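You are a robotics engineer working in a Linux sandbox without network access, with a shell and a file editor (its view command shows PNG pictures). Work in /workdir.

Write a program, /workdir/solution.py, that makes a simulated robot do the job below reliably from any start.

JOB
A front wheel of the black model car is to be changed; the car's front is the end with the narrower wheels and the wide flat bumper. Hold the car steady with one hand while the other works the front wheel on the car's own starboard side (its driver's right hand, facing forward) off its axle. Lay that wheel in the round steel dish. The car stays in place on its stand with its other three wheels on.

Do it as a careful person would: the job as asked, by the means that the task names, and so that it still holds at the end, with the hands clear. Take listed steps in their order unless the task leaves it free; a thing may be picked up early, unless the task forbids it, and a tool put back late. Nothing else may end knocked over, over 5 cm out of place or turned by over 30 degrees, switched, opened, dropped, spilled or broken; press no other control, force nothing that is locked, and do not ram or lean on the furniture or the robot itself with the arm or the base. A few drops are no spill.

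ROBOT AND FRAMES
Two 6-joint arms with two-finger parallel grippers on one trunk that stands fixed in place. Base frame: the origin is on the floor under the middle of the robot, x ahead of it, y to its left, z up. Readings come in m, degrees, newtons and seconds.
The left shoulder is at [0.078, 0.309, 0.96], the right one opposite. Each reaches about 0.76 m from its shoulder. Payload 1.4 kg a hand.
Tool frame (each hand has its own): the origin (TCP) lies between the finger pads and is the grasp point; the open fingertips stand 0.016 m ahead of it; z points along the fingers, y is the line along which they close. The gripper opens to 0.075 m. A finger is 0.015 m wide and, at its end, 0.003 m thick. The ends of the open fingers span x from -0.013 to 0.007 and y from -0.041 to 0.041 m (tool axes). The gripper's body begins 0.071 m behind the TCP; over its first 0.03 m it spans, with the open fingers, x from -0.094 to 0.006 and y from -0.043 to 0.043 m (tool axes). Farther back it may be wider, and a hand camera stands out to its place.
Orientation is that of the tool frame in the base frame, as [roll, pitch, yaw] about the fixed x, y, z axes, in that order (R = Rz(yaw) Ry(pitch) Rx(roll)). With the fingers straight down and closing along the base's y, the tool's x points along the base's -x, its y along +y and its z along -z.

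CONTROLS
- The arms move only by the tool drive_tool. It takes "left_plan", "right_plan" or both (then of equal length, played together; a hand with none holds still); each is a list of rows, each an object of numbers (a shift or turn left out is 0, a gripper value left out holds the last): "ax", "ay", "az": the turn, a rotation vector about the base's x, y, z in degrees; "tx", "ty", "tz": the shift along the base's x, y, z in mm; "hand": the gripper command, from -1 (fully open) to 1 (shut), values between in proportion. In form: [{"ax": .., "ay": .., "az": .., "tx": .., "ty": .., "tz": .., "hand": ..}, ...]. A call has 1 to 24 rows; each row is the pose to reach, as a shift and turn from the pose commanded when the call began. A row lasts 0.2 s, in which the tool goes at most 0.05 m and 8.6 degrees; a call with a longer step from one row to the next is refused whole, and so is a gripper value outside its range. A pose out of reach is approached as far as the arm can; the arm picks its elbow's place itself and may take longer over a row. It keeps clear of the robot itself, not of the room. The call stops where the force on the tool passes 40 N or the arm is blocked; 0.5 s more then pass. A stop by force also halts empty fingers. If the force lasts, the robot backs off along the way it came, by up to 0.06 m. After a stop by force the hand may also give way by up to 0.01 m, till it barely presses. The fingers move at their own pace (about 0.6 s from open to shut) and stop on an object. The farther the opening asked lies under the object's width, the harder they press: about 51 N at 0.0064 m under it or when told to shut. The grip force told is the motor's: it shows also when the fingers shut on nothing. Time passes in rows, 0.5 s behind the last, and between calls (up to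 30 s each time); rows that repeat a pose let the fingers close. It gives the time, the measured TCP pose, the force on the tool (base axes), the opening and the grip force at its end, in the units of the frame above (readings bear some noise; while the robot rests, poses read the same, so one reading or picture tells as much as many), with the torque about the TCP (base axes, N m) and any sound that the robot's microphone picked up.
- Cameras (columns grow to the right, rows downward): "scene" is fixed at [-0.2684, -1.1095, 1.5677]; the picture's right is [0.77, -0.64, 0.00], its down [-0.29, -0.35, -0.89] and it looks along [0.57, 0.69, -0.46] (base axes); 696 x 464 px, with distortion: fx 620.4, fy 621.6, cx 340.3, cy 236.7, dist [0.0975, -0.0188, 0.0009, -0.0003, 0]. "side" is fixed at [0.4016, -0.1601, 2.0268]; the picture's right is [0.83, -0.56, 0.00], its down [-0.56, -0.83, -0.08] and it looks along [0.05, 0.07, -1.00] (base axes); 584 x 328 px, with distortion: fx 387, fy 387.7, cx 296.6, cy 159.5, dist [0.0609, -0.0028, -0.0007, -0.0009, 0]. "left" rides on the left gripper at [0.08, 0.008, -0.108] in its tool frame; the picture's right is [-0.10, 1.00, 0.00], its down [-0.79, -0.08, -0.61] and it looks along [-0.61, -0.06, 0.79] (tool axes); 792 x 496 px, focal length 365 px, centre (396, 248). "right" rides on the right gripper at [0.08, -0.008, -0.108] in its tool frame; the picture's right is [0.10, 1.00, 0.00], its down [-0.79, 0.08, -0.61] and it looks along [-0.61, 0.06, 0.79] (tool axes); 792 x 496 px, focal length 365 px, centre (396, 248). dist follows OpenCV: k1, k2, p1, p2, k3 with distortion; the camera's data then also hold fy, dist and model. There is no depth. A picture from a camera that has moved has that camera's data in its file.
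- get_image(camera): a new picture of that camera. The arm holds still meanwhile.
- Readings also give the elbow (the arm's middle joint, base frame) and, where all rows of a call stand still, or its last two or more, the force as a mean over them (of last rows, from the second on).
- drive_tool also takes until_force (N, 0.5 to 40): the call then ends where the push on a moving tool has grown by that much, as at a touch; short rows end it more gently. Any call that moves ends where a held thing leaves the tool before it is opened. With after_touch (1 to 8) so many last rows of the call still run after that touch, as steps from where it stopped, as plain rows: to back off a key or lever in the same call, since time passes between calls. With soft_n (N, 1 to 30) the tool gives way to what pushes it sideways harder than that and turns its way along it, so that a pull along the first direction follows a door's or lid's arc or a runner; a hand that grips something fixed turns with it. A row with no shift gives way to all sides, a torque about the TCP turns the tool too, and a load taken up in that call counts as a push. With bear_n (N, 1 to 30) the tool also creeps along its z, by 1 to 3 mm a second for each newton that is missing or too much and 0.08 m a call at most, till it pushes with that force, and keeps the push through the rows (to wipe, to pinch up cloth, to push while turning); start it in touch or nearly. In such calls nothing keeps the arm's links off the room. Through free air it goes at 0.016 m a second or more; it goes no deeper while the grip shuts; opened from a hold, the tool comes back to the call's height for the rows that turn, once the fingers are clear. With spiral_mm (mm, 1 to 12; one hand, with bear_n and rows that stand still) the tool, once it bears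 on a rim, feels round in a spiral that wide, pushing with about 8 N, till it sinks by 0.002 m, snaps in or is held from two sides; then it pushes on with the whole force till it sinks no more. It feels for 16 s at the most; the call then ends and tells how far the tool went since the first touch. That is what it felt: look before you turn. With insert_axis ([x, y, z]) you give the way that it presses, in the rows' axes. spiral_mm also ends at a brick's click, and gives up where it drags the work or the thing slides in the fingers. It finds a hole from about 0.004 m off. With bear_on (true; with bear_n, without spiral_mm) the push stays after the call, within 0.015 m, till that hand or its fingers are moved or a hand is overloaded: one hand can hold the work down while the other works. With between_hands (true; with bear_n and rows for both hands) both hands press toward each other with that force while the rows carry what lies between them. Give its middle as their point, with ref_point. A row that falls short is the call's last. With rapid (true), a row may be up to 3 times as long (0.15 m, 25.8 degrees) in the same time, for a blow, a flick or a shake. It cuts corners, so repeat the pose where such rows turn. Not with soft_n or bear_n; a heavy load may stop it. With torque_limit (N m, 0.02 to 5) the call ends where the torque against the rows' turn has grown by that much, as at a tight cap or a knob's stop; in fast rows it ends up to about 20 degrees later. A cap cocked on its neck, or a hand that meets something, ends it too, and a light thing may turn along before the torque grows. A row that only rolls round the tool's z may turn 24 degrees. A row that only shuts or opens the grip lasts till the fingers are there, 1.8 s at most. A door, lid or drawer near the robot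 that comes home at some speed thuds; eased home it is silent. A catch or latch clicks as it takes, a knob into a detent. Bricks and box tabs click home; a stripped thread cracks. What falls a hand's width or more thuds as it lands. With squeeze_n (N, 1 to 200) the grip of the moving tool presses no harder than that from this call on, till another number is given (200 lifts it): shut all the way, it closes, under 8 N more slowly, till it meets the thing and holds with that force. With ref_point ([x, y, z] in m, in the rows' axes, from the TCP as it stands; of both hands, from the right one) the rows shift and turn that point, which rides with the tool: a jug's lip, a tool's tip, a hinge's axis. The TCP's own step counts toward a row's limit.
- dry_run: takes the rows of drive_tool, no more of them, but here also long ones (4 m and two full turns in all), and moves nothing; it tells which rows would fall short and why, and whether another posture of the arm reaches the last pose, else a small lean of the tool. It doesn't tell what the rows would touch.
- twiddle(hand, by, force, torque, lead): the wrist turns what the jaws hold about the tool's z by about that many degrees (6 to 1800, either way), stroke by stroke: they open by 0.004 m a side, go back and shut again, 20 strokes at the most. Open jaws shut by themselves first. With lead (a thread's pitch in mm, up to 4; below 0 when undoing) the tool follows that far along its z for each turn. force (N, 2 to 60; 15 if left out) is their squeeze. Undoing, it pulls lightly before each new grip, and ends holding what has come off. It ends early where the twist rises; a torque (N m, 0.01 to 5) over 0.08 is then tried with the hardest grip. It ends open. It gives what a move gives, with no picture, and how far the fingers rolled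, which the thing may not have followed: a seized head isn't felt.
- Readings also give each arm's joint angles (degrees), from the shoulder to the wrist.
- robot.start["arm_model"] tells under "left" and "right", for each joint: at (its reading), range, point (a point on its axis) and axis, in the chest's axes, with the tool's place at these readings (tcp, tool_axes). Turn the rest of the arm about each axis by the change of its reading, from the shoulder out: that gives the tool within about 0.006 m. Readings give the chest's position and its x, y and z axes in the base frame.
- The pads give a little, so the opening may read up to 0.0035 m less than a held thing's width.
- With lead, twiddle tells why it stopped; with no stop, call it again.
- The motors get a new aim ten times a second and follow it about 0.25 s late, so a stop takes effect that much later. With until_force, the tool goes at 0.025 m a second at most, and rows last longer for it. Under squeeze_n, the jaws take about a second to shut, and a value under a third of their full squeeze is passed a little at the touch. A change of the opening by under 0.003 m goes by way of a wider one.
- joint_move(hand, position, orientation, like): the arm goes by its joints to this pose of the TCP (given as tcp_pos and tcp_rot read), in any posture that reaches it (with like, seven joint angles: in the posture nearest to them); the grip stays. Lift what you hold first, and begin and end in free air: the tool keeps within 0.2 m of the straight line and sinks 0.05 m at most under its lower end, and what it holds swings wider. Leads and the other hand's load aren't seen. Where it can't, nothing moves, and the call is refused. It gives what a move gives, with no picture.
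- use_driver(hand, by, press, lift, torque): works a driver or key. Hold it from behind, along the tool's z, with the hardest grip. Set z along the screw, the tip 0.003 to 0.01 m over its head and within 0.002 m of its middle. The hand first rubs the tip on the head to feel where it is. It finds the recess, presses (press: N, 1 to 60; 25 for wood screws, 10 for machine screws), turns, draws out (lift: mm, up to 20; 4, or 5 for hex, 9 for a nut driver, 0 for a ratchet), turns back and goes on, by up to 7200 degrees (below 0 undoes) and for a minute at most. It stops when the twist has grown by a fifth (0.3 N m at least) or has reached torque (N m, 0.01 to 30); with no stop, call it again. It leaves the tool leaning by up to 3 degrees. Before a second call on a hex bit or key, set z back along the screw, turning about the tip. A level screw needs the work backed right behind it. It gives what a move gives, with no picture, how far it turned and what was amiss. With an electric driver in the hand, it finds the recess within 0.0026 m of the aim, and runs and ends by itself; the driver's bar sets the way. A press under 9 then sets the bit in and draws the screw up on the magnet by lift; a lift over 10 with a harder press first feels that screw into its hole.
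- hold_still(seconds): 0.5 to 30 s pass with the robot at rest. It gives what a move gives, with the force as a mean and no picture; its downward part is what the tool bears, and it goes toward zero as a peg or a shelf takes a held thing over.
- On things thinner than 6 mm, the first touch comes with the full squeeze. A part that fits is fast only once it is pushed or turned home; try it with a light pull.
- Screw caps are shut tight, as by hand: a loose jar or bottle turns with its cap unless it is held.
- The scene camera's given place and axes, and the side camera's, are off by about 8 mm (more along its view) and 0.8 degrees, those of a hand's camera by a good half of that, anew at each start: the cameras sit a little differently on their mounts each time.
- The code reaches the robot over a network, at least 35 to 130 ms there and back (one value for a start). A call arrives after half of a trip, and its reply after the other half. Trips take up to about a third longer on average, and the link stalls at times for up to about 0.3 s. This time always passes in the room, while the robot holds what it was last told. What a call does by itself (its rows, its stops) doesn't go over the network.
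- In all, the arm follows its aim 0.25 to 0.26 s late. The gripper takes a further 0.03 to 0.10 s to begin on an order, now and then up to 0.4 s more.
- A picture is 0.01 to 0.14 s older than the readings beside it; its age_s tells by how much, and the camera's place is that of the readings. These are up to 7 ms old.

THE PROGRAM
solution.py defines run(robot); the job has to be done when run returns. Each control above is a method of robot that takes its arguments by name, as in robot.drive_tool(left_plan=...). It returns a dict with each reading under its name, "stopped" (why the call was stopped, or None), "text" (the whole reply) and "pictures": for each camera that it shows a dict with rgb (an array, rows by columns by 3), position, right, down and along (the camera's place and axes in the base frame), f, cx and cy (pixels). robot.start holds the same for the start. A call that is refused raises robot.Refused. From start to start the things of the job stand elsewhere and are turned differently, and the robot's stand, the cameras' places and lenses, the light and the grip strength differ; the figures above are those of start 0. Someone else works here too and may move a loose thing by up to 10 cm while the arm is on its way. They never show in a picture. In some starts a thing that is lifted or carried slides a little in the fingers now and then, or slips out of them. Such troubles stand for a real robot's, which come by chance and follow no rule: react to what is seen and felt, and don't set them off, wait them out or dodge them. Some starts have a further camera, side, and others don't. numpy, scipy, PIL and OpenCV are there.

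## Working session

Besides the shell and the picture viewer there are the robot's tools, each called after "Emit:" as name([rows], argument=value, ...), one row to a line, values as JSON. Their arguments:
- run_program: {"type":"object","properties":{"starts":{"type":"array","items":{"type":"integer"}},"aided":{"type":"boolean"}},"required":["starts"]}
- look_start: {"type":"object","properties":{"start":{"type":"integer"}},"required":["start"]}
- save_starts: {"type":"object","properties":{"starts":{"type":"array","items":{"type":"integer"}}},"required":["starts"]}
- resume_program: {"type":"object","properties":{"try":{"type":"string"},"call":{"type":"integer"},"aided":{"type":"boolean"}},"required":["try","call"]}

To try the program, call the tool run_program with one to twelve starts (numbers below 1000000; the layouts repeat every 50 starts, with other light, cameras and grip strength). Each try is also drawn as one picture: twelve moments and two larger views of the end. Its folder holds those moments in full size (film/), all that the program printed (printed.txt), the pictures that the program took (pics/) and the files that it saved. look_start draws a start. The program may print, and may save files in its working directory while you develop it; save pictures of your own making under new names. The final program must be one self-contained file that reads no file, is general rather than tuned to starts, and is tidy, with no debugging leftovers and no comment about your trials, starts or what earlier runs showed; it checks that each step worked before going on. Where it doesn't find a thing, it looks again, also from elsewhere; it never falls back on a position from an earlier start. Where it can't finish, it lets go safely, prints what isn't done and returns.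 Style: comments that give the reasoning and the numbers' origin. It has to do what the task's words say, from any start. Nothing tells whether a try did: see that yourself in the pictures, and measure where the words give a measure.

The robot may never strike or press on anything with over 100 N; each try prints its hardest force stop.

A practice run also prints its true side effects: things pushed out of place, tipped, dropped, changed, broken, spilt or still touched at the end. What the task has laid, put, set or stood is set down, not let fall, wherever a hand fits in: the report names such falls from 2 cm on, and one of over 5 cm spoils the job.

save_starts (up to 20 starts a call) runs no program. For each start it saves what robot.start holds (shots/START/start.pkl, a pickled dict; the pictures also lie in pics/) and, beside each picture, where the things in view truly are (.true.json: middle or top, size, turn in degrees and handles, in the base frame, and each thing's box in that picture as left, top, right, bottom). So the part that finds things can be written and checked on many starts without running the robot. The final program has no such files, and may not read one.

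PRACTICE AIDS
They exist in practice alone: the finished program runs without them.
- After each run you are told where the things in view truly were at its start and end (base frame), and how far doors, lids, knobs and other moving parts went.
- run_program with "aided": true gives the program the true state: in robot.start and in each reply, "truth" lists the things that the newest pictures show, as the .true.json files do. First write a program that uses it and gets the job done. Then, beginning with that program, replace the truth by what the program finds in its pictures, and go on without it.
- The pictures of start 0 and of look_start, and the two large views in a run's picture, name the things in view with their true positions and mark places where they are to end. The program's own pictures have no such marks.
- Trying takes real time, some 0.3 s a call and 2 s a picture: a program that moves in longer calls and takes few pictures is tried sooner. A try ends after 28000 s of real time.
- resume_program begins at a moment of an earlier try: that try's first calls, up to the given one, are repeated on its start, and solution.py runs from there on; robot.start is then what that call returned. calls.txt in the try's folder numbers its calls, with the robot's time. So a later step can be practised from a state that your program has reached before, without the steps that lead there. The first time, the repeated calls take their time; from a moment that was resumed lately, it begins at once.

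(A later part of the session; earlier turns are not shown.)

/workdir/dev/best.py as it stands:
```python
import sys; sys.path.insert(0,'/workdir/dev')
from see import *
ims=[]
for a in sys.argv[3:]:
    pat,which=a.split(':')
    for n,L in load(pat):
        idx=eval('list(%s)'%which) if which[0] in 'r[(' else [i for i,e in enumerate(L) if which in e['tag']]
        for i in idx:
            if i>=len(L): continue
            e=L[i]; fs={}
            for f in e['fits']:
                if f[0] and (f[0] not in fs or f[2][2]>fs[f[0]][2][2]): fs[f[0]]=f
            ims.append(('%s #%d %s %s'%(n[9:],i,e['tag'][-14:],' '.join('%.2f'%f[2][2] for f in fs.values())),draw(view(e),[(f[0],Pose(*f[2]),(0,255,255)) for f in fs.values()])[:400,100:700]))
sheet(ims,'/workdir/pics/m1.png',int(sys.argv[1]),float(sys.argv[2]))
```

```bash
cd /workdir && cp dev/main.py solution.py && cat runs/042_start325/printed.txt | cut -c1-300; awk 'NR>=60' runs/042_start325/notes.txt | cut -c1-190 | head -130
```

```text
drop 1 at 9 of 13
Setback: the wheel slipped out of the jaws.
Setback: the wheel is not to be seen.
Setback: the wheel is not to be seen.
Setback: the wheel is not to be seen.
!! 221.0 right pick_up/grip_wheel/settle/travel [] stopped in row 2 (right hand): the arm was blocked (hand on something outside); the commanded pose is now the measured one None
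Setback: the right arm was stopped: stopped in row 2 (right hand): the arm was blocked (hand on something outside); the commanded pose is now the measured one.
Not done: the wheel is not in the dish.
    #15 find_fallen_wheel LOOSE_WHEEL [0.5833 0.003  0.8915] 0.62 d[  8. 181.   9.] r[-0.4 94.3 -1.2]
85.7 r pick_up/travel d[159, 147, -114] -> [0.4868, -0.0549, 0.9981] F[-8.1, -5.6, -3.8] w0.0750 q[30, 26, 0, 72, 46, 90, 2] 
    #16 pick_up LOOSE_WHEEL [0.6032 0.0111 0.8855] 0.58 d[20.  8.  3.] r[ -1.9  92.8 -14.3]
    #16 pick_up LOOSE_WHEEL [0.5948 0.022  0.9153] 0.56 d[12. 19. 16.] r[-2.   9.4  1.8]
    #16 pick_up LOOSE_WHEEL [0.6241 0.032  0.8978] 0.58 d[41. 29. -1.] r[  6.5 -16.3  67.1]
    #16 pick_up LOOSE_WHEEL [0.5535 0.0046 0.9051] 0.56 d[-30.   2.   6.] r[11.9  4.7 93.4]
    #16 pick_up LOOSE_WHEEL [0.6033 0.0176 0.9092] 0.63 d[20. 15. 10.] r[ 13.7  -5.4 137.6]
91.5 r pick_up/travel d[67, 43, -26] -> [0.5545, -0.0098, 0.9783] F[-2.0, -1.9, 0.9] w0.0750 q[25, 33, 0, 77, 27, 86, 80] 
    #17 pick_up LOOSE_WHEEL [0.6434 0.019  0.8875] 0.62 d[40.  1.  5.] r[-5.7 90.5  4.5]
    #17 pick_up LOOSE_WHEEL [0.6449 0.0179 0.8822] 0.55 d[ 42.   0. -17.] r[  0.5 -10.3  -6.8]
    #17 pick_up LOOSE_WHEEL [0.6434 0.0198 0.8851] 0.53 d[ 40.   2. -14.] r[-7.9 27.5 36.2]
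    #17 pick_up LOOSE_WHEEL [0.6105 0.0136 0.8991] 0.47 d[ 7. -4. -0.] r[ 6.7 -7.5 93. ]
    #17 pick_up LOOSE_WHEEL [0.646  0.0188 0.883 ] 0.55 d[ 43.   1. -16.] r[ 21.3 -14.5 129.2]
96.1 r pick_up/grip_wheel/settle/travel d[65, 15, -61] -> [0.6208, 0.0109, 0.9349] F[-16.4, -4.8, 1.8] w0.0750 q[24, 52, 0, 56, 28, 85, 80] 
97.2 r pick_up/grip_wheel/settle/nudge d[-1, -4, -13] -> [0.6248, 0.0122, 0.9353] F[4.5, 1.7, 9.1] w0.0748 q[23, 52, 0, 57, 25, 83, 80] 
98.2 r pick_up/grip_wheel/settle/nudge d[-3, -5, -13] -> [0.6244, 0.012, 0.9357] F[1.7, 1.4, 8.7] w0.0746 q[23, 50, 0, 62, 20, 83, 80] 
99.2 r pick_up/grip_wheel/settle/nudge d[-3, -5, -13] -> [0.6255, 0.0121, 0.9362] F[1.7, 1.7, 10.1] w0.0746 q[23, 49, 0, 65, 15, 82, 80] 
100.3 r pick_up/grip_wheel/settle/nudge d[-4, -5, -14] -> [0.6261, 0.0115, 0.9364] F[1.5, 2.2, 10.9] w0.0745 q[23, 48, 0, 69, 10, 81, 80] 
    #18 pick_up/grip_wheel LOOSE_WHEEL [0.639  0.0149 0.8866] 0.11 d[-4. -4. -1.] r[-5.3 90.4  4.6]
101.7 r withdraw/grip d[0, 0, 0] -> [0.6262, 0.0116, 0.9363] F[-0.6, 1.6, 11.0] w0.0745 q[23, 48, 0, 69, 10, 81, 80] 
102.8 r withdraw/back_out/travel d[0, -3, 33] -> [0.6251, 0.0097, 0.9317] F[-8.8, -1.7, -0.7] w0.0746 q[24, 56, 0, 45, 37, 86, 81] 
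107.3 r wheel_in_dish/find_dish/stand_by/travel d[-295, -410, 178] -> [0.3164, -0.4263, 1.0695] F[1.3, -0.1, -1.7] w0.0750 q[-23, -12, 0, 98, 65, 91, -17] 
    #19 wheel_in_dish/find_dish DISH [ 0.4737 -0.386   0.9047] 0.73 d[-112.   64.   -2.] r[-3.7 -0.5 -0. ]
    #19 wheel_in_dish/find_dish LOOSE_WHEEL [ 0.497  -0.3462  0.9049] 0.75 d[23. 40. 11.] r[ 2.3 87.2  1.8]
109.7 r find_fallen_wheel/stand_by/travel d[14, 26, 41] -> [0.3275, -0.4021, 1.1113] F[-3.7, 2.3, -5.8] w0.0750 q[-23, -5, 0, 80, 79, 82, -16] 
    #20 find_fallen_wheel LOOSE_WHEEL [ 0.5014 -0.3454  0.9011] 0.70 d[-75.  78.  21.] r[ 0.9 89.6  0.9]
    #20 find_fallen_wheel LOOSE_WHEEL [ 0.72   -0.5239  0.8967] 0.50 d[ 143. -100.   16.] r[-0.4 85.5  0.3]
    #20 find_fallen_wheel LOOSE_WHEEL [ 0.7782 -0.2338  0.876 ] 0.71 d[202. 190.  -4.] r[ 1.5 90.8  1.5]
113.3 r find_fallen_wheel/stand_by/travel d[3, 202, -1] -> [0.3295, -0.1971, 1.1074] F[-4.6, -3.2, -6.8] w0.0750 q[23, -5, 0, 80, 78, 98, 16] 
    #21 find_fallen_wheel LOOSE_WHEEL [ 0.5344 -0.335   0.8868] 0.69 d[ -44. -160.    7.] r[-0.2 90.2 -0.2]
    #21 find_fallen_wheel LOOSE_WHEEL [ 0.6727 -0.0255  0.8694] 0.61 d[ 94. 150. -11.] r[-1.  88.6 -0.9]
    #21 find_fallen_wheel LOOSE_WHEEL [ 0.5036 -0.0073  0.8741] 0.51 d[-75. 168.  -6.] r[ 2.8 92.4  1.6]
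117.4 r pick_up/travel d[108, 153, -100] -> [0.438, -0.0457, 1.0112] F[-8.9, -7.5, -5.4] w0.0750 q[33, 38, 0, 47, 77, 90, 11] 
    #22 pick_up LOOSE_WHEEL [ 0.5605 -0.067   0.8736] 0.49 d[ 57. -60.  -7.] r[ 4.8 77.3 -6. ]
    #22 pick_up LOOSE_WHEEL [0.4778 0.0274 0.8854] 0.48 d[-26.  35. -12.] r[ 2.8  2.3 -5.9]
    #22 pick_up LOOSE_WHEEL [0.4439 0.0034 0.915 ] 0.51 d[-60.  11.  18.] r[-0.5 -3.2 51.7]
    #22 pick_up LOOSE_WHEEL [0.472  0.0008 0.8809] 0.49 d[-32.   8. -16.] r[ 18.3 -19.9  70.8]
    #22 pick_up LOOSE_WHEEL [ 0.4897 -0.0505  0.8857] 0.52 d[-14. -43. -12.] r[-13.7 -14.1 138.7]
123.0 r pick_up/travel d[33, -16, -43] -> [0.4701, -0.0597, 0.9601] F[11.5, 4.9, 3.4] w0.0750 q[25, 38, 0, 59, 69, 88, 64] 
    #23 pick_up LOOSE_WHEEL [ 0.5286 -0.0551  0.8726] 0.46 d[39. -5. -8.] r[ 9.7 92.7 10. ]
    #23 pick_up LOOSE_WHEEL [ 0.4694 -0.0303  0.8835] 0.53 d[-20.  20. -14.] r[-7.7 -4.3  1.9]
    #23 pick_up LOOSE_WHEEL [ 0.5206 -0.0541  0.8797] 0.44 d[ 31.  -4. -18.] r[-0.9 20.  38. ]
    #23 pick_up LOOSE_WHEEL [ 0.4833 -0.0456  0.9091] 0.40 d[-6.  5. 12.] r[-12.6 -12.8  88.3]
    #23 pick_up LOOSE_WHEEL [ 0.5207 -0.048   0.8814] 0.46 d[ 31.   3. -16.] r[  8.    5.5 124.7]
127.0 r pick_up/grip_wheel/settle/travel d[-10, 24, -38] -> [0.4615, -0.0376, 0.9234] F[6.1, 2.6, 0.7] w0.0750 q[28, 37, 0, 69, 59, 89, 69] 
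127.9 r pick_up/grip_wheel/settle/nudge d[-1, 1, -1] -> [0.4605, -0.0359, 0.9223] F[1.4, 0.6, 1.0] w0.0750 q[28, 37, 0, 69, 58, 89, 69] 
    #24 pick_up/grip_wheel LOOSE_WHEEL [ 0.4772 -0.0344  0.8857] 0.47 d[ 8. -4.  2.] r[-7.9 -4.6  4.4]
129.0 r pick_up/grip_wheel/settle/travel d[8, -4, 2] -> [0.468, -0.0354, 0.9337] F[1.7, 1.1, 1.8] w0.0750 q[28, 37, 0, 67, 59, 90, 68] 
129.8 r pick_up/grip_wheel/settle/nudge d[0, -3, -7] -> [0.4678, -0.0385, 0.9261] F[1.2, 1.1, 0.8] w0.0750 q[28, 37, 0, 69, 58, 90, 68] 
130.7 r pick_up/grip_wheel/settle/nudge d[0, -1, -1] -> [0.4676, -0.0391, 0.9246] F[0.5, 1.2, 1.0] w0.0750 q[28, 37, 0, 69, 58, 90, 68] 
    #25 pick_up/grip_wheel LOOSE_WHEEL [ 0.4773 -0.0348  0.8905] 0.46 d[ 0. -0.  5.] r[-7.4 -1.9  1.9]
131.7 r pick_up/grip_wheel/settle/travel d[1, -1, 4] -> [0.4687, -0.0422, 0.9262] F[-5.1, -2.5, -1.0] w0.0750 q[27, 38, 0, 67, 59, 90, 68] 
132.6 r pick_up/grip_wheel/settle/nudge d[0, 2, 2] -> [0.4698, -0.0402, 0.9298] F[-5.9, -2.7, -1.3] w0.0750 q[27, 38, 0, 66, 60, 90, 68] 
133.4 r pick_up/grip_wheel/settle/nudge d[-1, 0, 0] -> [0.4699, -0.0402, 0.9298] F[-4.8, -2.9, -0.6] w0.0750 q[27, 38, 0, 66, 60, 90, 68] 
134.2 r pick_up/grip_wheel/settle/nudge d[-1, 0, 0] -> [0.4697, -0.04, 0.9299] F[-1.2, -0.4, -0.4] w0.0750 q[27, 38, 0, 66, 60, 90, 68] 
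135.1 r pick_up/grip_wheel/settle/nudge d[-1, 0, -1] -> [0.4678, -0.0409, 0.9272] F[-6.7, -2.9, -1.8] w0.0750 q[27, 38, 0, 67, 60, 89, 68] 
    #26 pick_up/grip_wheel LOOSE_WHEEL [ 0.4745 -0.0326  0.8921] 0.52 d[-3.  2.  2.] r[-6.7 -3.6  0.9]
136.3 r pick_up/grip_wheel/settle/travel d[1, 5, -11] -> [0.4698, -0.0365, 0.9215] F[-0.3, -2.2, 3.3] w0.0750 q[28, 39, 0, 67, 58, 89, 68] 
137.2 r pick_up/grip_wheel/settle/nudge d[-1, 0, -4] -> [0.4699, -0.0364, 0.9211] F[4.0, -0.7, 7.6] w0.0750 q[28, 38, 0, 68, 58, 89, 68] 
138.0 r pick_up/grip_wheel/settle/nudge d[-1, 0, -3] -> [0.4698, -0.0362, 0.9208] F[5.5, 1.3, 7.2] w0.0748 q[28, 38, 0, 68, 58, 89, 68] 
138.8 r pick_up/grip_wheel/settle/nudge d[-1, 0, -3] -> [0.4698, -0.0364, 0.9203] F[-3.3, -3.3, 5.2] w0.0750 q[28, 38, 0, 68, 57, 89, 68] 
139.6 r pick_up/grip_wheel/settle/nudge d[-1, 0, -3] -> [0.4698, -0.0361, 0.9203] F[4.1, -0.3, 7.4] w0.0748 q[28, 38, 0, 69, 57, 89, 68] 
    #27 pick_up/grip_wheel LOOSE_WHEEL [ 0.4756 -0.0309  0.8901] 0.42 d[ 1.  2. -2.] r[-7.8 -1.3  1.2]
140.7 r pick_up/grip_wheel/settle/travel d[0, 2, -6] -> [0.4699, -0.0352, 0.9198] F[-7.8, -8.2, 3.7] w0.0750 q[28, 38, 0, 68, 58, 89, 68] 
141.5 r pick_up/grip_wheel/settle/nudge d[0, 1, -4] -> [0.4701, -0.0349, 0.9196] F[-4.6, -6.6, 7.1] w0.0748 q[28, 38, 0, 68, 57, 89, 68] 
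142.3 r pick_up/grip_wheel/settle/nudge d[0, 1, -4] -> [0.4703, -0.0343, 0.9197] F[-2.1, -5.0, 8.1] w0.0748 q[28, 38, 0, 68, 57, 89, 68] 
143.2 r pick_up/grip_wheel/settle/nudge d[0, 0, -4] -> [0.4712, -0.0337, 0.9192] F[-2.6, -3.9, 11.0] w0.0748 q[28, 38, 0, 68, 57, 89, 68] 
144.0 r pick_up/grip_wheel/settle/nudge d[-1, 0, -3] -> [0.4717, -0.0331, 0.9187] F[0.1, -3.6, 12.6] w0.0748 q[28, 38, 0, 69, 56, 89, 68] 
    #28 pick_up/grip_wheel LOOSE_WHEEL [ 0.4732 -0.0312  0.8907] 0.37 d[-2. -0.  1.] r[-9.3 -3.6  0.8]
145.4 r withdraw/grip d[0, 0, 0] -> [0.4718, -0.0329, 0.9187] F[0.1, -2.5, 12.0] w0.0748 q[28, 38, 0, 69, 56, 89, 68] 
146.7 r withdraw/back_out/travel d[-9, -1, 54] -> [0.4555, -0.0339, 0.9361] F[-9.4, -5.8, -2.7] w0.0750 q[29, 40, 0, 61, 67, 90, 69] 
150.5 r wheel_in_dish/find_dish/stand_by/travel d[-126, -366, 174] -> [0.3333, -0.4, 1.1014] F[1.3, 0.7, 0.1] w0.0750 q[-22, -4, 0, 81, 78, 83, -15] 
    #29 wheel_in_dish/find_dish DISH [ 0.4764 -0.3857  0.9046] 0.75 d[-126.   38.   -0.] r[-3.8 -0.2  0. ]
    #29 wheel_in_dish/find_dish LOOSE_WHEEL [ 0.5016 -0.3456  0.9017] 0.71 d[25. 40.  8.] r[ 1.3 89.5  0.5]
152.4 r find_fallen_wheel/stand_by/travel d[-3, 0, 9] -> [0.3299, -0.3996, 1.1107] F[-1.9, 1.2, -3.0] w0.0750 q[-23, -4, 0, 79, 79, 82, -16] 
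    #30 find_fallen_wheel LOOSE_WHEEL [ 0.5011 -0.3472  0.9014] 0.74 d[-78.  74.  21.] r[ 1.4 88.9  0.5]
    #30 find_fallen_wheel LOOSE_WHEEL [ 0.7219 -0.5248  0.8971] 0.50 d[ 143. -103.   17.] r[-1.6 85.6 -0.1]
    #30 find_fallen_wheel LOOSE_WHEEL [ 0.7814 -0.2307  0.8755] 0.69 d[202. 191.  -5.] r[ 0.9 90.3  1.3]
156.0 r find_fallen_wheel/stand_by/travel d[0, 200, -1] -> [0.326, -0.1961, 1.1138] F[-2.9, -2.0, -4.9] w0.0750 q[24, -5, 0, 79, 80, 98, 16] 
    #31 find_fallen_wheel LOOSE_WHEEL [ 0.5343 -0.3349  0.8871] 0.70 d[ -41. -161.    7.] r[-0.8 90.1 -0.5]
    #31 find_fallen_wheel LOOSE_WHEEL [ 0.6771 -0.0233  0.8678] 0.60 d[102. 151. -12.] r[-0.2 87.2 -0.2]
    #31 find_fallen_wheel LOOSE_WHEEL [ 0.5114 -0.012   0.8692] 0.50 d[-64. 162. -11.] r[-0.4 90.5 -1. ]
160.2 r find_fallen_wheel/stand_by/travel d[4, -264, -4] -> [0.3302, -0.46, 1.1124] F[-1.1, 1.8, -2.1] w0.0750 q[-31, 1, 0, 74, 78, 88, -5] 
    #32 find_fallen_wheel LOOSE_WHEEL [ 0.4983 -0.3542  0.8957] 0.68 d[-59. 211.  16.] r[ 1.6 88.4  0.2]
    #32 find_fallen_wheel LOOSE_WHEEL [ 0.7149 -0.5308  0.8934] 0.50 d[158.  35.  13.] r[-0.4 85.7  0.9]
    #32 find_fallen_wheel LOOSE_WHEEL [ 0.7113 -0.5981  0.8989] 0.52 d[155. -32.  19.] r[-0.8 86.1  0.7]
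163.6 r find_fallen_wheel/stand_by/travel d[0, 160, -2] -> [0.3332, -0.3023, 1.1075] F[0.8, -1.9, -3.5] w0.0750 q[3, -7, 0, 82, 81, 104, 30] 
    #33 find_fallen_wheel LOOSE_WHEEL [ 0.5198 -0.3428  0.8966] 0.74 d[-30.  85.  16.] r[-0.6 86.7 -1.1]
    #33 find_fallen_wheel LOOSE_WHEEL [ 0.747  -0.5321  0.8947] 0.44 d[ 197. -105.   15.] r[-2.5 84.2 -0.9]
    #33 find_fallen_wheel LOOSE_WHEEL [ 0.6002 -0.1753  0.8755] 0.37 d[ 51. 252.  -5.] r[ 1.8 90.4  1.5]
166.7 l calibrate/grip d[0, 0, 0] -> [0.3307, 0.1625, 1.1165] F[0.4, -0.8, -0.5] w0.0745 q[29, -1, 0, 74, 80, 98, 15] 
169.0 l calibrate/stand_by/travel d[-1, 37, -6] -> [0.3291, 0.2019, 1.1114] F[0.4, -2.6, 4.6] w0.0745 q[34, -33, 0, 116, 40, 120, 18] 
170.4 r calibrate/grip d[0, 0, 0] -> [0.3331, -0.3022, 1.1075] F[-0.2, -1.2, -0.4] w0.0750 q[3, -7, 0, 82, 81, 104, 30] 
172.7 r calibrate/stand_by/travel d[-3, 102, 2] -> [0.3273, -0.2004, 1.1111] F[0.3, -1.7, 0.4] w0.0750 q[35, -33, 0, 116, 40, 121, 19] 
174.9 l find_car/stand_by/travel d[1, -41, -1] -> [0.3287, 0.1603, 1.1105] F[-3.5, 0.8, -5.0] w0.0745 q[30, -2, 0, 77, 78, 98, 16] 
    #36 find_car CAR [0.4704 0.1962 0.8788] 0.33 d[10. -7. -6.] r[  -0.1    2.4 -177.5]
    #36 find_car CAR [0.4702 0.1961 0.8787] 0.33 d[-0. -0. -0.] r[  -0.3    2.4 -177.4]
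    #36 find_car CAR [ 0.4179 -0.059   0.8959] 0.44 d[13.  1. 11.] r[ 0.   2.3 -0.1]
    #36 find_car CAR [ 0.4178 -0.059   0.8967] 0.45 d[-0. -0.  1.] r[-0.1  2.9 -0.2]
178.4 r stand_by/travel d[3, 81, -1] -> [0.3314, -0.1201, 1.1111] F[-3.6, -3.1, -5.7] w0.0750 q[35, -4, 0, 81, 69, 96, 9] 
    #37  CAR [ 0.4034 -0.059   0.9213] 0.46 d[-14.   0.  25.] r[-1.3  0.1 -2.5]
182.9 r face_wheel/travel d[-20, 63, -60] -> [0.312, -0.0556, 1.0532] F[-0.3, 0.0, 1.4] w0.0750 q[63, -25, 0, 140, -5, 144, 51] 
184.7 r face_wheel/travel d[-1, -1, -132] -> [0.3113, -0.0557, 0.9209] F[-2.6, 0.3, 4.2] w0.0750 q[64, -2, 0, 161, -49, 145, 52] 
    #38 face_wheel WHEEL [ 0.4492 -0.0349  0.9449] 0.28 d[46. 24. 24.] r[ 0.5  1.1 -1.4]
186.9 r withdraw/grip d[0, 0, 0] -> [0.3112, -0.0558, 0.9207] F[-2.4, -0.3, 3.0] w0.0750 q[64, -2, 0, 161, -49, 145, 52] 
187.7 r withdraw/back_out/travel d[0, -1, 1] -> [0.3107, -0.0566, 0.9198] F[0.3, 1.9, -0.1] w0.0750 q[64, -2, 0, 161, -49, 145, 52] 
189.8 r withdraw/back_out/travel d[1, 0, 132] -> [0.3112, -0.0584, 1.0472] F[1.7, -0.6, -2.4] w0.0750 q[64, -25, 0, 141, -5, 145, 52] 
193.0 r wheel_in_dish/find_dish/stand_by/travel d[19, -342, 63] -> [0.3272, -0.3978, 1.1137] F[-2.3, 3.0, -5.6] w0.0750 q[-23, -5, 0, 79, 79, 82, -15] 
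    #39 wheel_in_dish/find_dish DISH [ 0.4746 -0.387   0.9072] 0.74 d[-122.   34.    3.] r[-2.7 -0.1  0. ]
    #39 wheel_in_dish/find_dish LOOSE_WHEEL [ 0.5001 -0.3483  0.903 ] 0.70 d[25. 39.  7.] r[ 0.4 89.9  0.5]
194.9 r find_fallen_wheel/stand_by/travel d[3, -2, -4] -> [0.3305, -0.4003, 1.1101] F[-1.6, 1.4, -3.1] w0.0750 q[-23, -4, 0, 79, 79, 82, -15] 
    #40 find_fallen_wheel LOOSE_WHEEL [ 0.4985 -0.3473  0.903 ] 0.71 d[-81.  75.  20.] r[ 0.9 89.8  0.5]
    #40 find_fallen_wheel LOOSE_WHEEL [ 0.7792 -0.2335  0.8744] 0.76 d[200. 189.  -8.] r[ 1.3 90.4  0.3]
    #40 find_fallen_wheel LOOSE_WHEEL [ 0.7084 -0.536   0.9028] 0.57 d[ 129. -114.   20.] r[-2.4 85.5 -0.3]
198.2 r find_fallen_wheel/stand_by/travel d[0, 200, 0] -> [0.3291, -0.2015, 1.1094] F[0.4, -0.8, 0.9] w0.0750 q[22, -4, 0, 80, 79, 98, 15] 
    #41 find_fallen_wheel LOOSE_WHEEL [ 0.5297 -0.3339  0.8909] 0.70 d[ -48. -154.    8.] r[-0.8 90.9 -0.5]
    #41 find_fallen_wheel LOOSE_WHEEL [ 0.6571 -0.0296  0.8795] 0.60 d[ 79. 150.  -3.] r[-2.4 90.7 -2.4]
    #41 find_fallen_wheel LOOSE_WHEEL [ 0.5029 -0.0076  0.8751] 0.53 d[-75. 172.  -8.] r[ 1.3 92.2  2.3]
202.0 r pick_up/travel d[109, 157, -101] -> [0.4419, -0.0463, 1.0135] F[-8.9, -6.1, -4.5] w0.0750 q[33, 39, 0, 44, 78, 90, 9] 
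    #42 pick_up LOOSE_WHEEL [ 0.5584 -0.0666  0.8758] 0.49 d[ 56. -59.  -7.] r[-0.9 83.9  0. ]
    #42 pick_up LOOSE_WHEEL [0.4784 0.0277 0.8859] 0.50 d[-25.  35. -14.] r[ 6.1  2.  -6.7]
    #42 pick_up LOOSE_WHEEL [0.445  0.0035 0.9154] 0.52 d[-58.  11.  16.] r[ 2.5 -1.  51.2]
    #42 pick_up LOOSE_WHEEL [0.4681 0.0003 0.8873] 0.54 d[-35.   8. -12.] r[ 25.3 -18.4  68.3]
    #42 pick_up LOOSE_WHEEL [ 0.4904 -0.049   0.8882] 0.54 d[-13. -41. -12.] r[-15.4 -15.8 142.3]
206.4 r pick_up/travel d[8, 33, -44] -> [0.4486, -0.0129, 0.9698] F[4.4, 3.1, 2.8] w0.0750 q[39, 47, 0, 40, 77, 91, -26] 
    #43 pick_up LOOSE_WHEEL [ 0.4613 -0.0098  0.8908] 0.44 d[ -7. -10.   8.] r[  0.9 103.5   6.4]
    #43 pick_up LOOSE_WHEEL [0.4748 0.0374 0.8832] 0.58 d[  7.  37. -17.] r[ 13.2  -2.5 -11.1]
    #43 pick_up LOOSE_WHEEL [0.4479 0.0115 0.9041] 0.54 d[-20.  11.   4.] r[-5.1  3.5 49.7]
    #43 pick_up LOOSE_WHEEL [0.4515 0.0181 0.9001] 0.49 d[-17.  18.   0.] r[ 3.7 -3.5 90.3]
    #43 pick_up LOOSE_WHEEL [0.4773 0.0364 0.8841] 0.50 d[  9.  36. -16.] r[-19.8   2.  159.1]
```

```bash
cd /workdir && python dev/best.py 4 0.55 '042_start325:range(12,32)'
```

```text
(no output)
```

View /workdir/pics/m1.png

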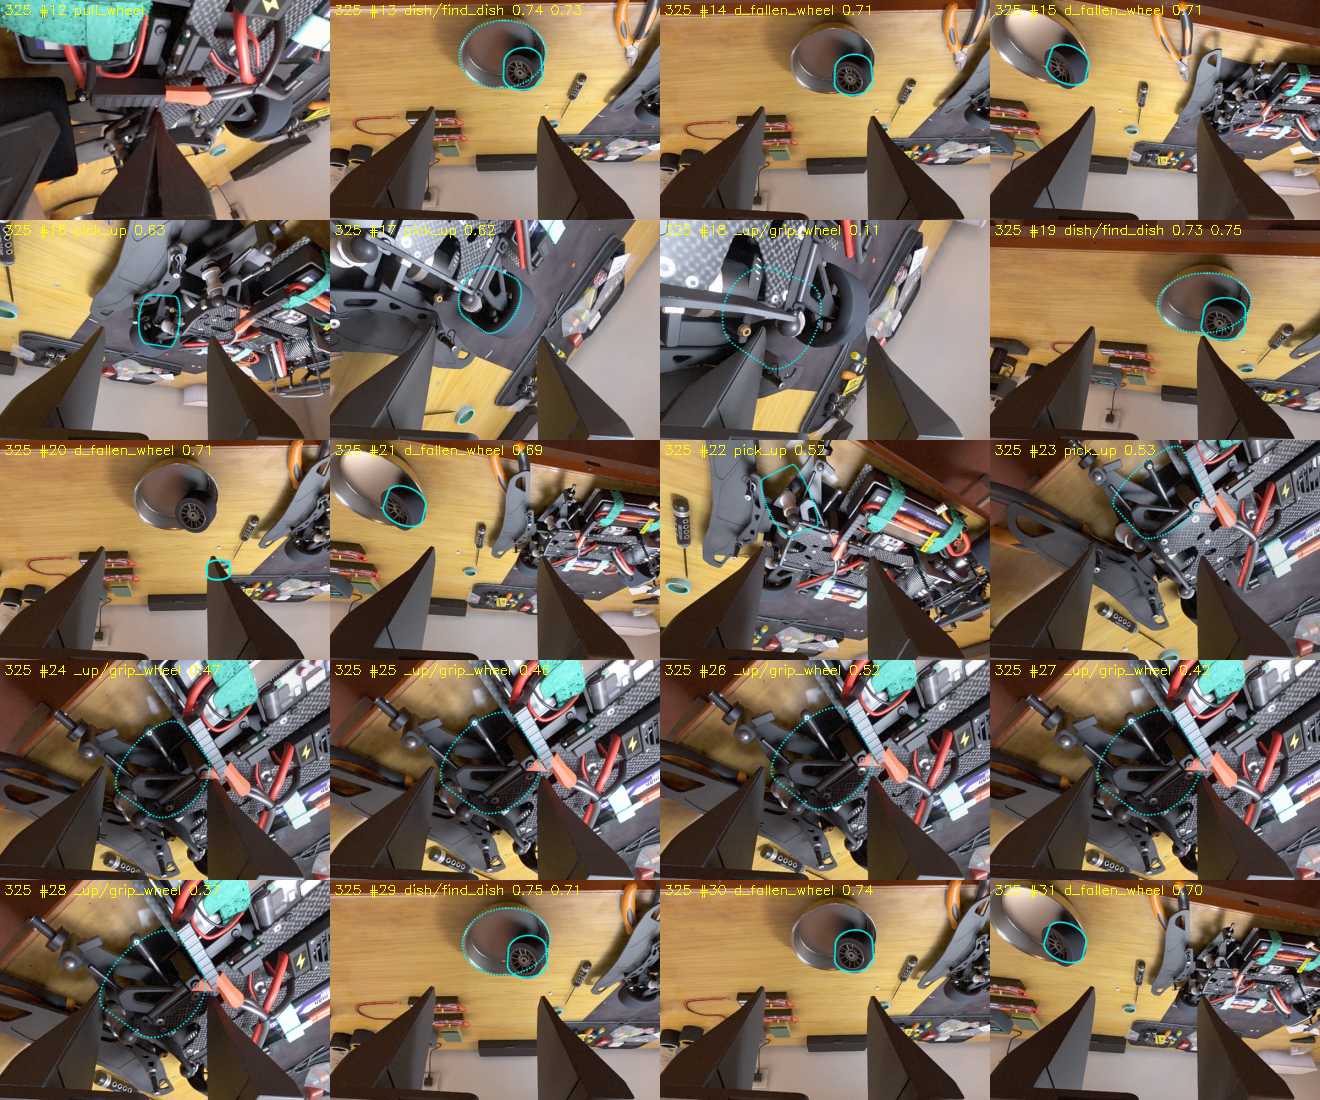

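```bash
cd /workdir && cat runs/042_start313/printed.txt | cut -c1-300; grep -n "pull_wheel\|take_over" -A1 runs/042_start313/notes.txt | cut -c1-230 | head -30; grep -v "^    " runs/042_start313/notes.txt | awk '{print $3}' | uniq -c | tail -60 | tr '\n' ';'; cat runs/042_start322/printed.txt;  python dev/best.py 4 0.55 '042_start322:range(12,32)' '042_start313:range(12,22)'
```

```text
!! 53.7 right take_over_bench/travel [] stopped in row 3 (right hand): the held thing left the tool; the commanded pose is now the measured one thud, thud
Setback: the right arm was stopped: stopped in row 3 (right hand): the held thing left the tool; the commanded pose is now the measured one.
!! 55.3 right withdraw/grip [] None thud
Setback: the wheel is not to be seen.
Setback: the fallen wheel is not to be seen.
Setback: the wheel is not to be seen.
Setback: the wheel is not to be seen.
Not done: the wheel is not in the dish.
39:48.6 r pull_wheel/nudge d[-5, 0, 0] -> [0.4611, 0.0071, 0.9174] F[3.0, 0.6, 0.7] w0.0687 q[46, 25, 0, 130, -51, 126, 44]  L[0.5458, 0.0278, 0.9279]
40:49.4 r pull_wheel/nudge d[-5, 0, 0] -> [0.4607, 0.0074, 0.9174] F[7.4, 2.9, 0.2] w0.0687 q[46, 25, 0, 130, -51, 126, 44]  L[0.5458, 0.0277, 0.928]
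41:50.1 r pull_wheel/nudge d[-5, 0, 0] -> [0.4534, 0.0068, 0.9164] F[2.7, 2.2, 0.0] w0.0687 q[47, 24, 0, 132, -52, 128, 44] pop L[0.546, 0.0277, 0.9277]
42:51.6 r take_over_bench/travel d[-38, -2, 4] -> [0.4131, 0.0033, 0.9108] F[3.2, 2.4, 0.2] w0.0687 q[52, 20, 0, 138, -51, 132, 45]  L[0.5463, 0.0276, 0.9278]
43:53.7 r take_over_bench/travel d[7, -34, 44] -> [0.4178, -0.0297, 0.9552] F[-0.4, 0.1, 0.1] w0.0000 q[44, 4, 0, 130, -13, 121, 54] thud, thud L[0.5469, 0.0271, 0.9335]
44-!! [] stopped in row 3 (right hand): the held thing left the tool; the commanded pose is now the measured one
      1 stand_by/travel;      2 face_wheel/travel;      1 face_wheel/settle/travel;      1 face_wheel/settle/nudge;      1 touch_deck/grip;      4 touch_deck/travel;      1 touch_deck/press_deck/press;      1 grip_wheel/settle/travel;      1 grip_wheel/settle/nudge;      1 grip_wheel/settle/travel;      1 grip_wheel/settle/nudge;      1 grip_wheel/settle/travel;      1 grip_wheel/grip;      1 press_deck/press;      3 pull_wheel/nudge;      2 take_over_bench/travel;      1 stopped;      1 withdraw/grip;      1 None;      2 withdraw/back_out/travel;      1 withdraw/back_out/press;      2 withdraw/back_out/travel;      1 withdraw/stand_by/travel;      1 wheel_in_dish/find_dish/stand_by/travel;      4 find_fallen_wheel/stand_by/travel;      1 calibrate/grip;      1 calibrate/stand_by/travel;      1 calibrate/grip;      1 calibrate/stand_by/travel;      1 find_car/stand_by/travel;      1 stand_by/travel;      2 face_wheel/travel;      1 withdraw/grip;      2 withdraw/back_out/travel;      1 wheel_in_dish/find_dish/stand_by/travel;      2 find_fallen_wheel/stand_by/travel;      2 pick_up/travel;      1 withdraw/grip;      1 wheel_in_dish/find_dish/stand_by/travel;      4 find_fallen_wheel/stand_by/travel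;      1 calibrate/grip;      1 calibrate/stand_by/travel;      1 calibrate/grip;      1 calibrate/stand_by/travel;      1 find_car/stand_by/travel;      1 stand_by/travel;      2 face_wheel/travel;      1 withdraw/grip;      2 withdraw/back_out/travel;      1 wheel_in_dish/find_dish/stand_by/travel;      4 find_fallen_wheel/stand_by/travel;      1 calibrate/grip;      1 calibrate/stand_by/travel;      1 calibrate/grip;      1 calibrate/stand_by/travel;      1 find_car/stand_by/travel;      1 stand_by/travel;      2 face_wheel/travel;      1 give_up/withdraw/grip;      2 give_up/withdraw/back_out/travel;drop 1 at 9 of 16
Setback: the wheel slipped out of the jaws.
The starboard front wheel is off the car and lies in the dish.
```

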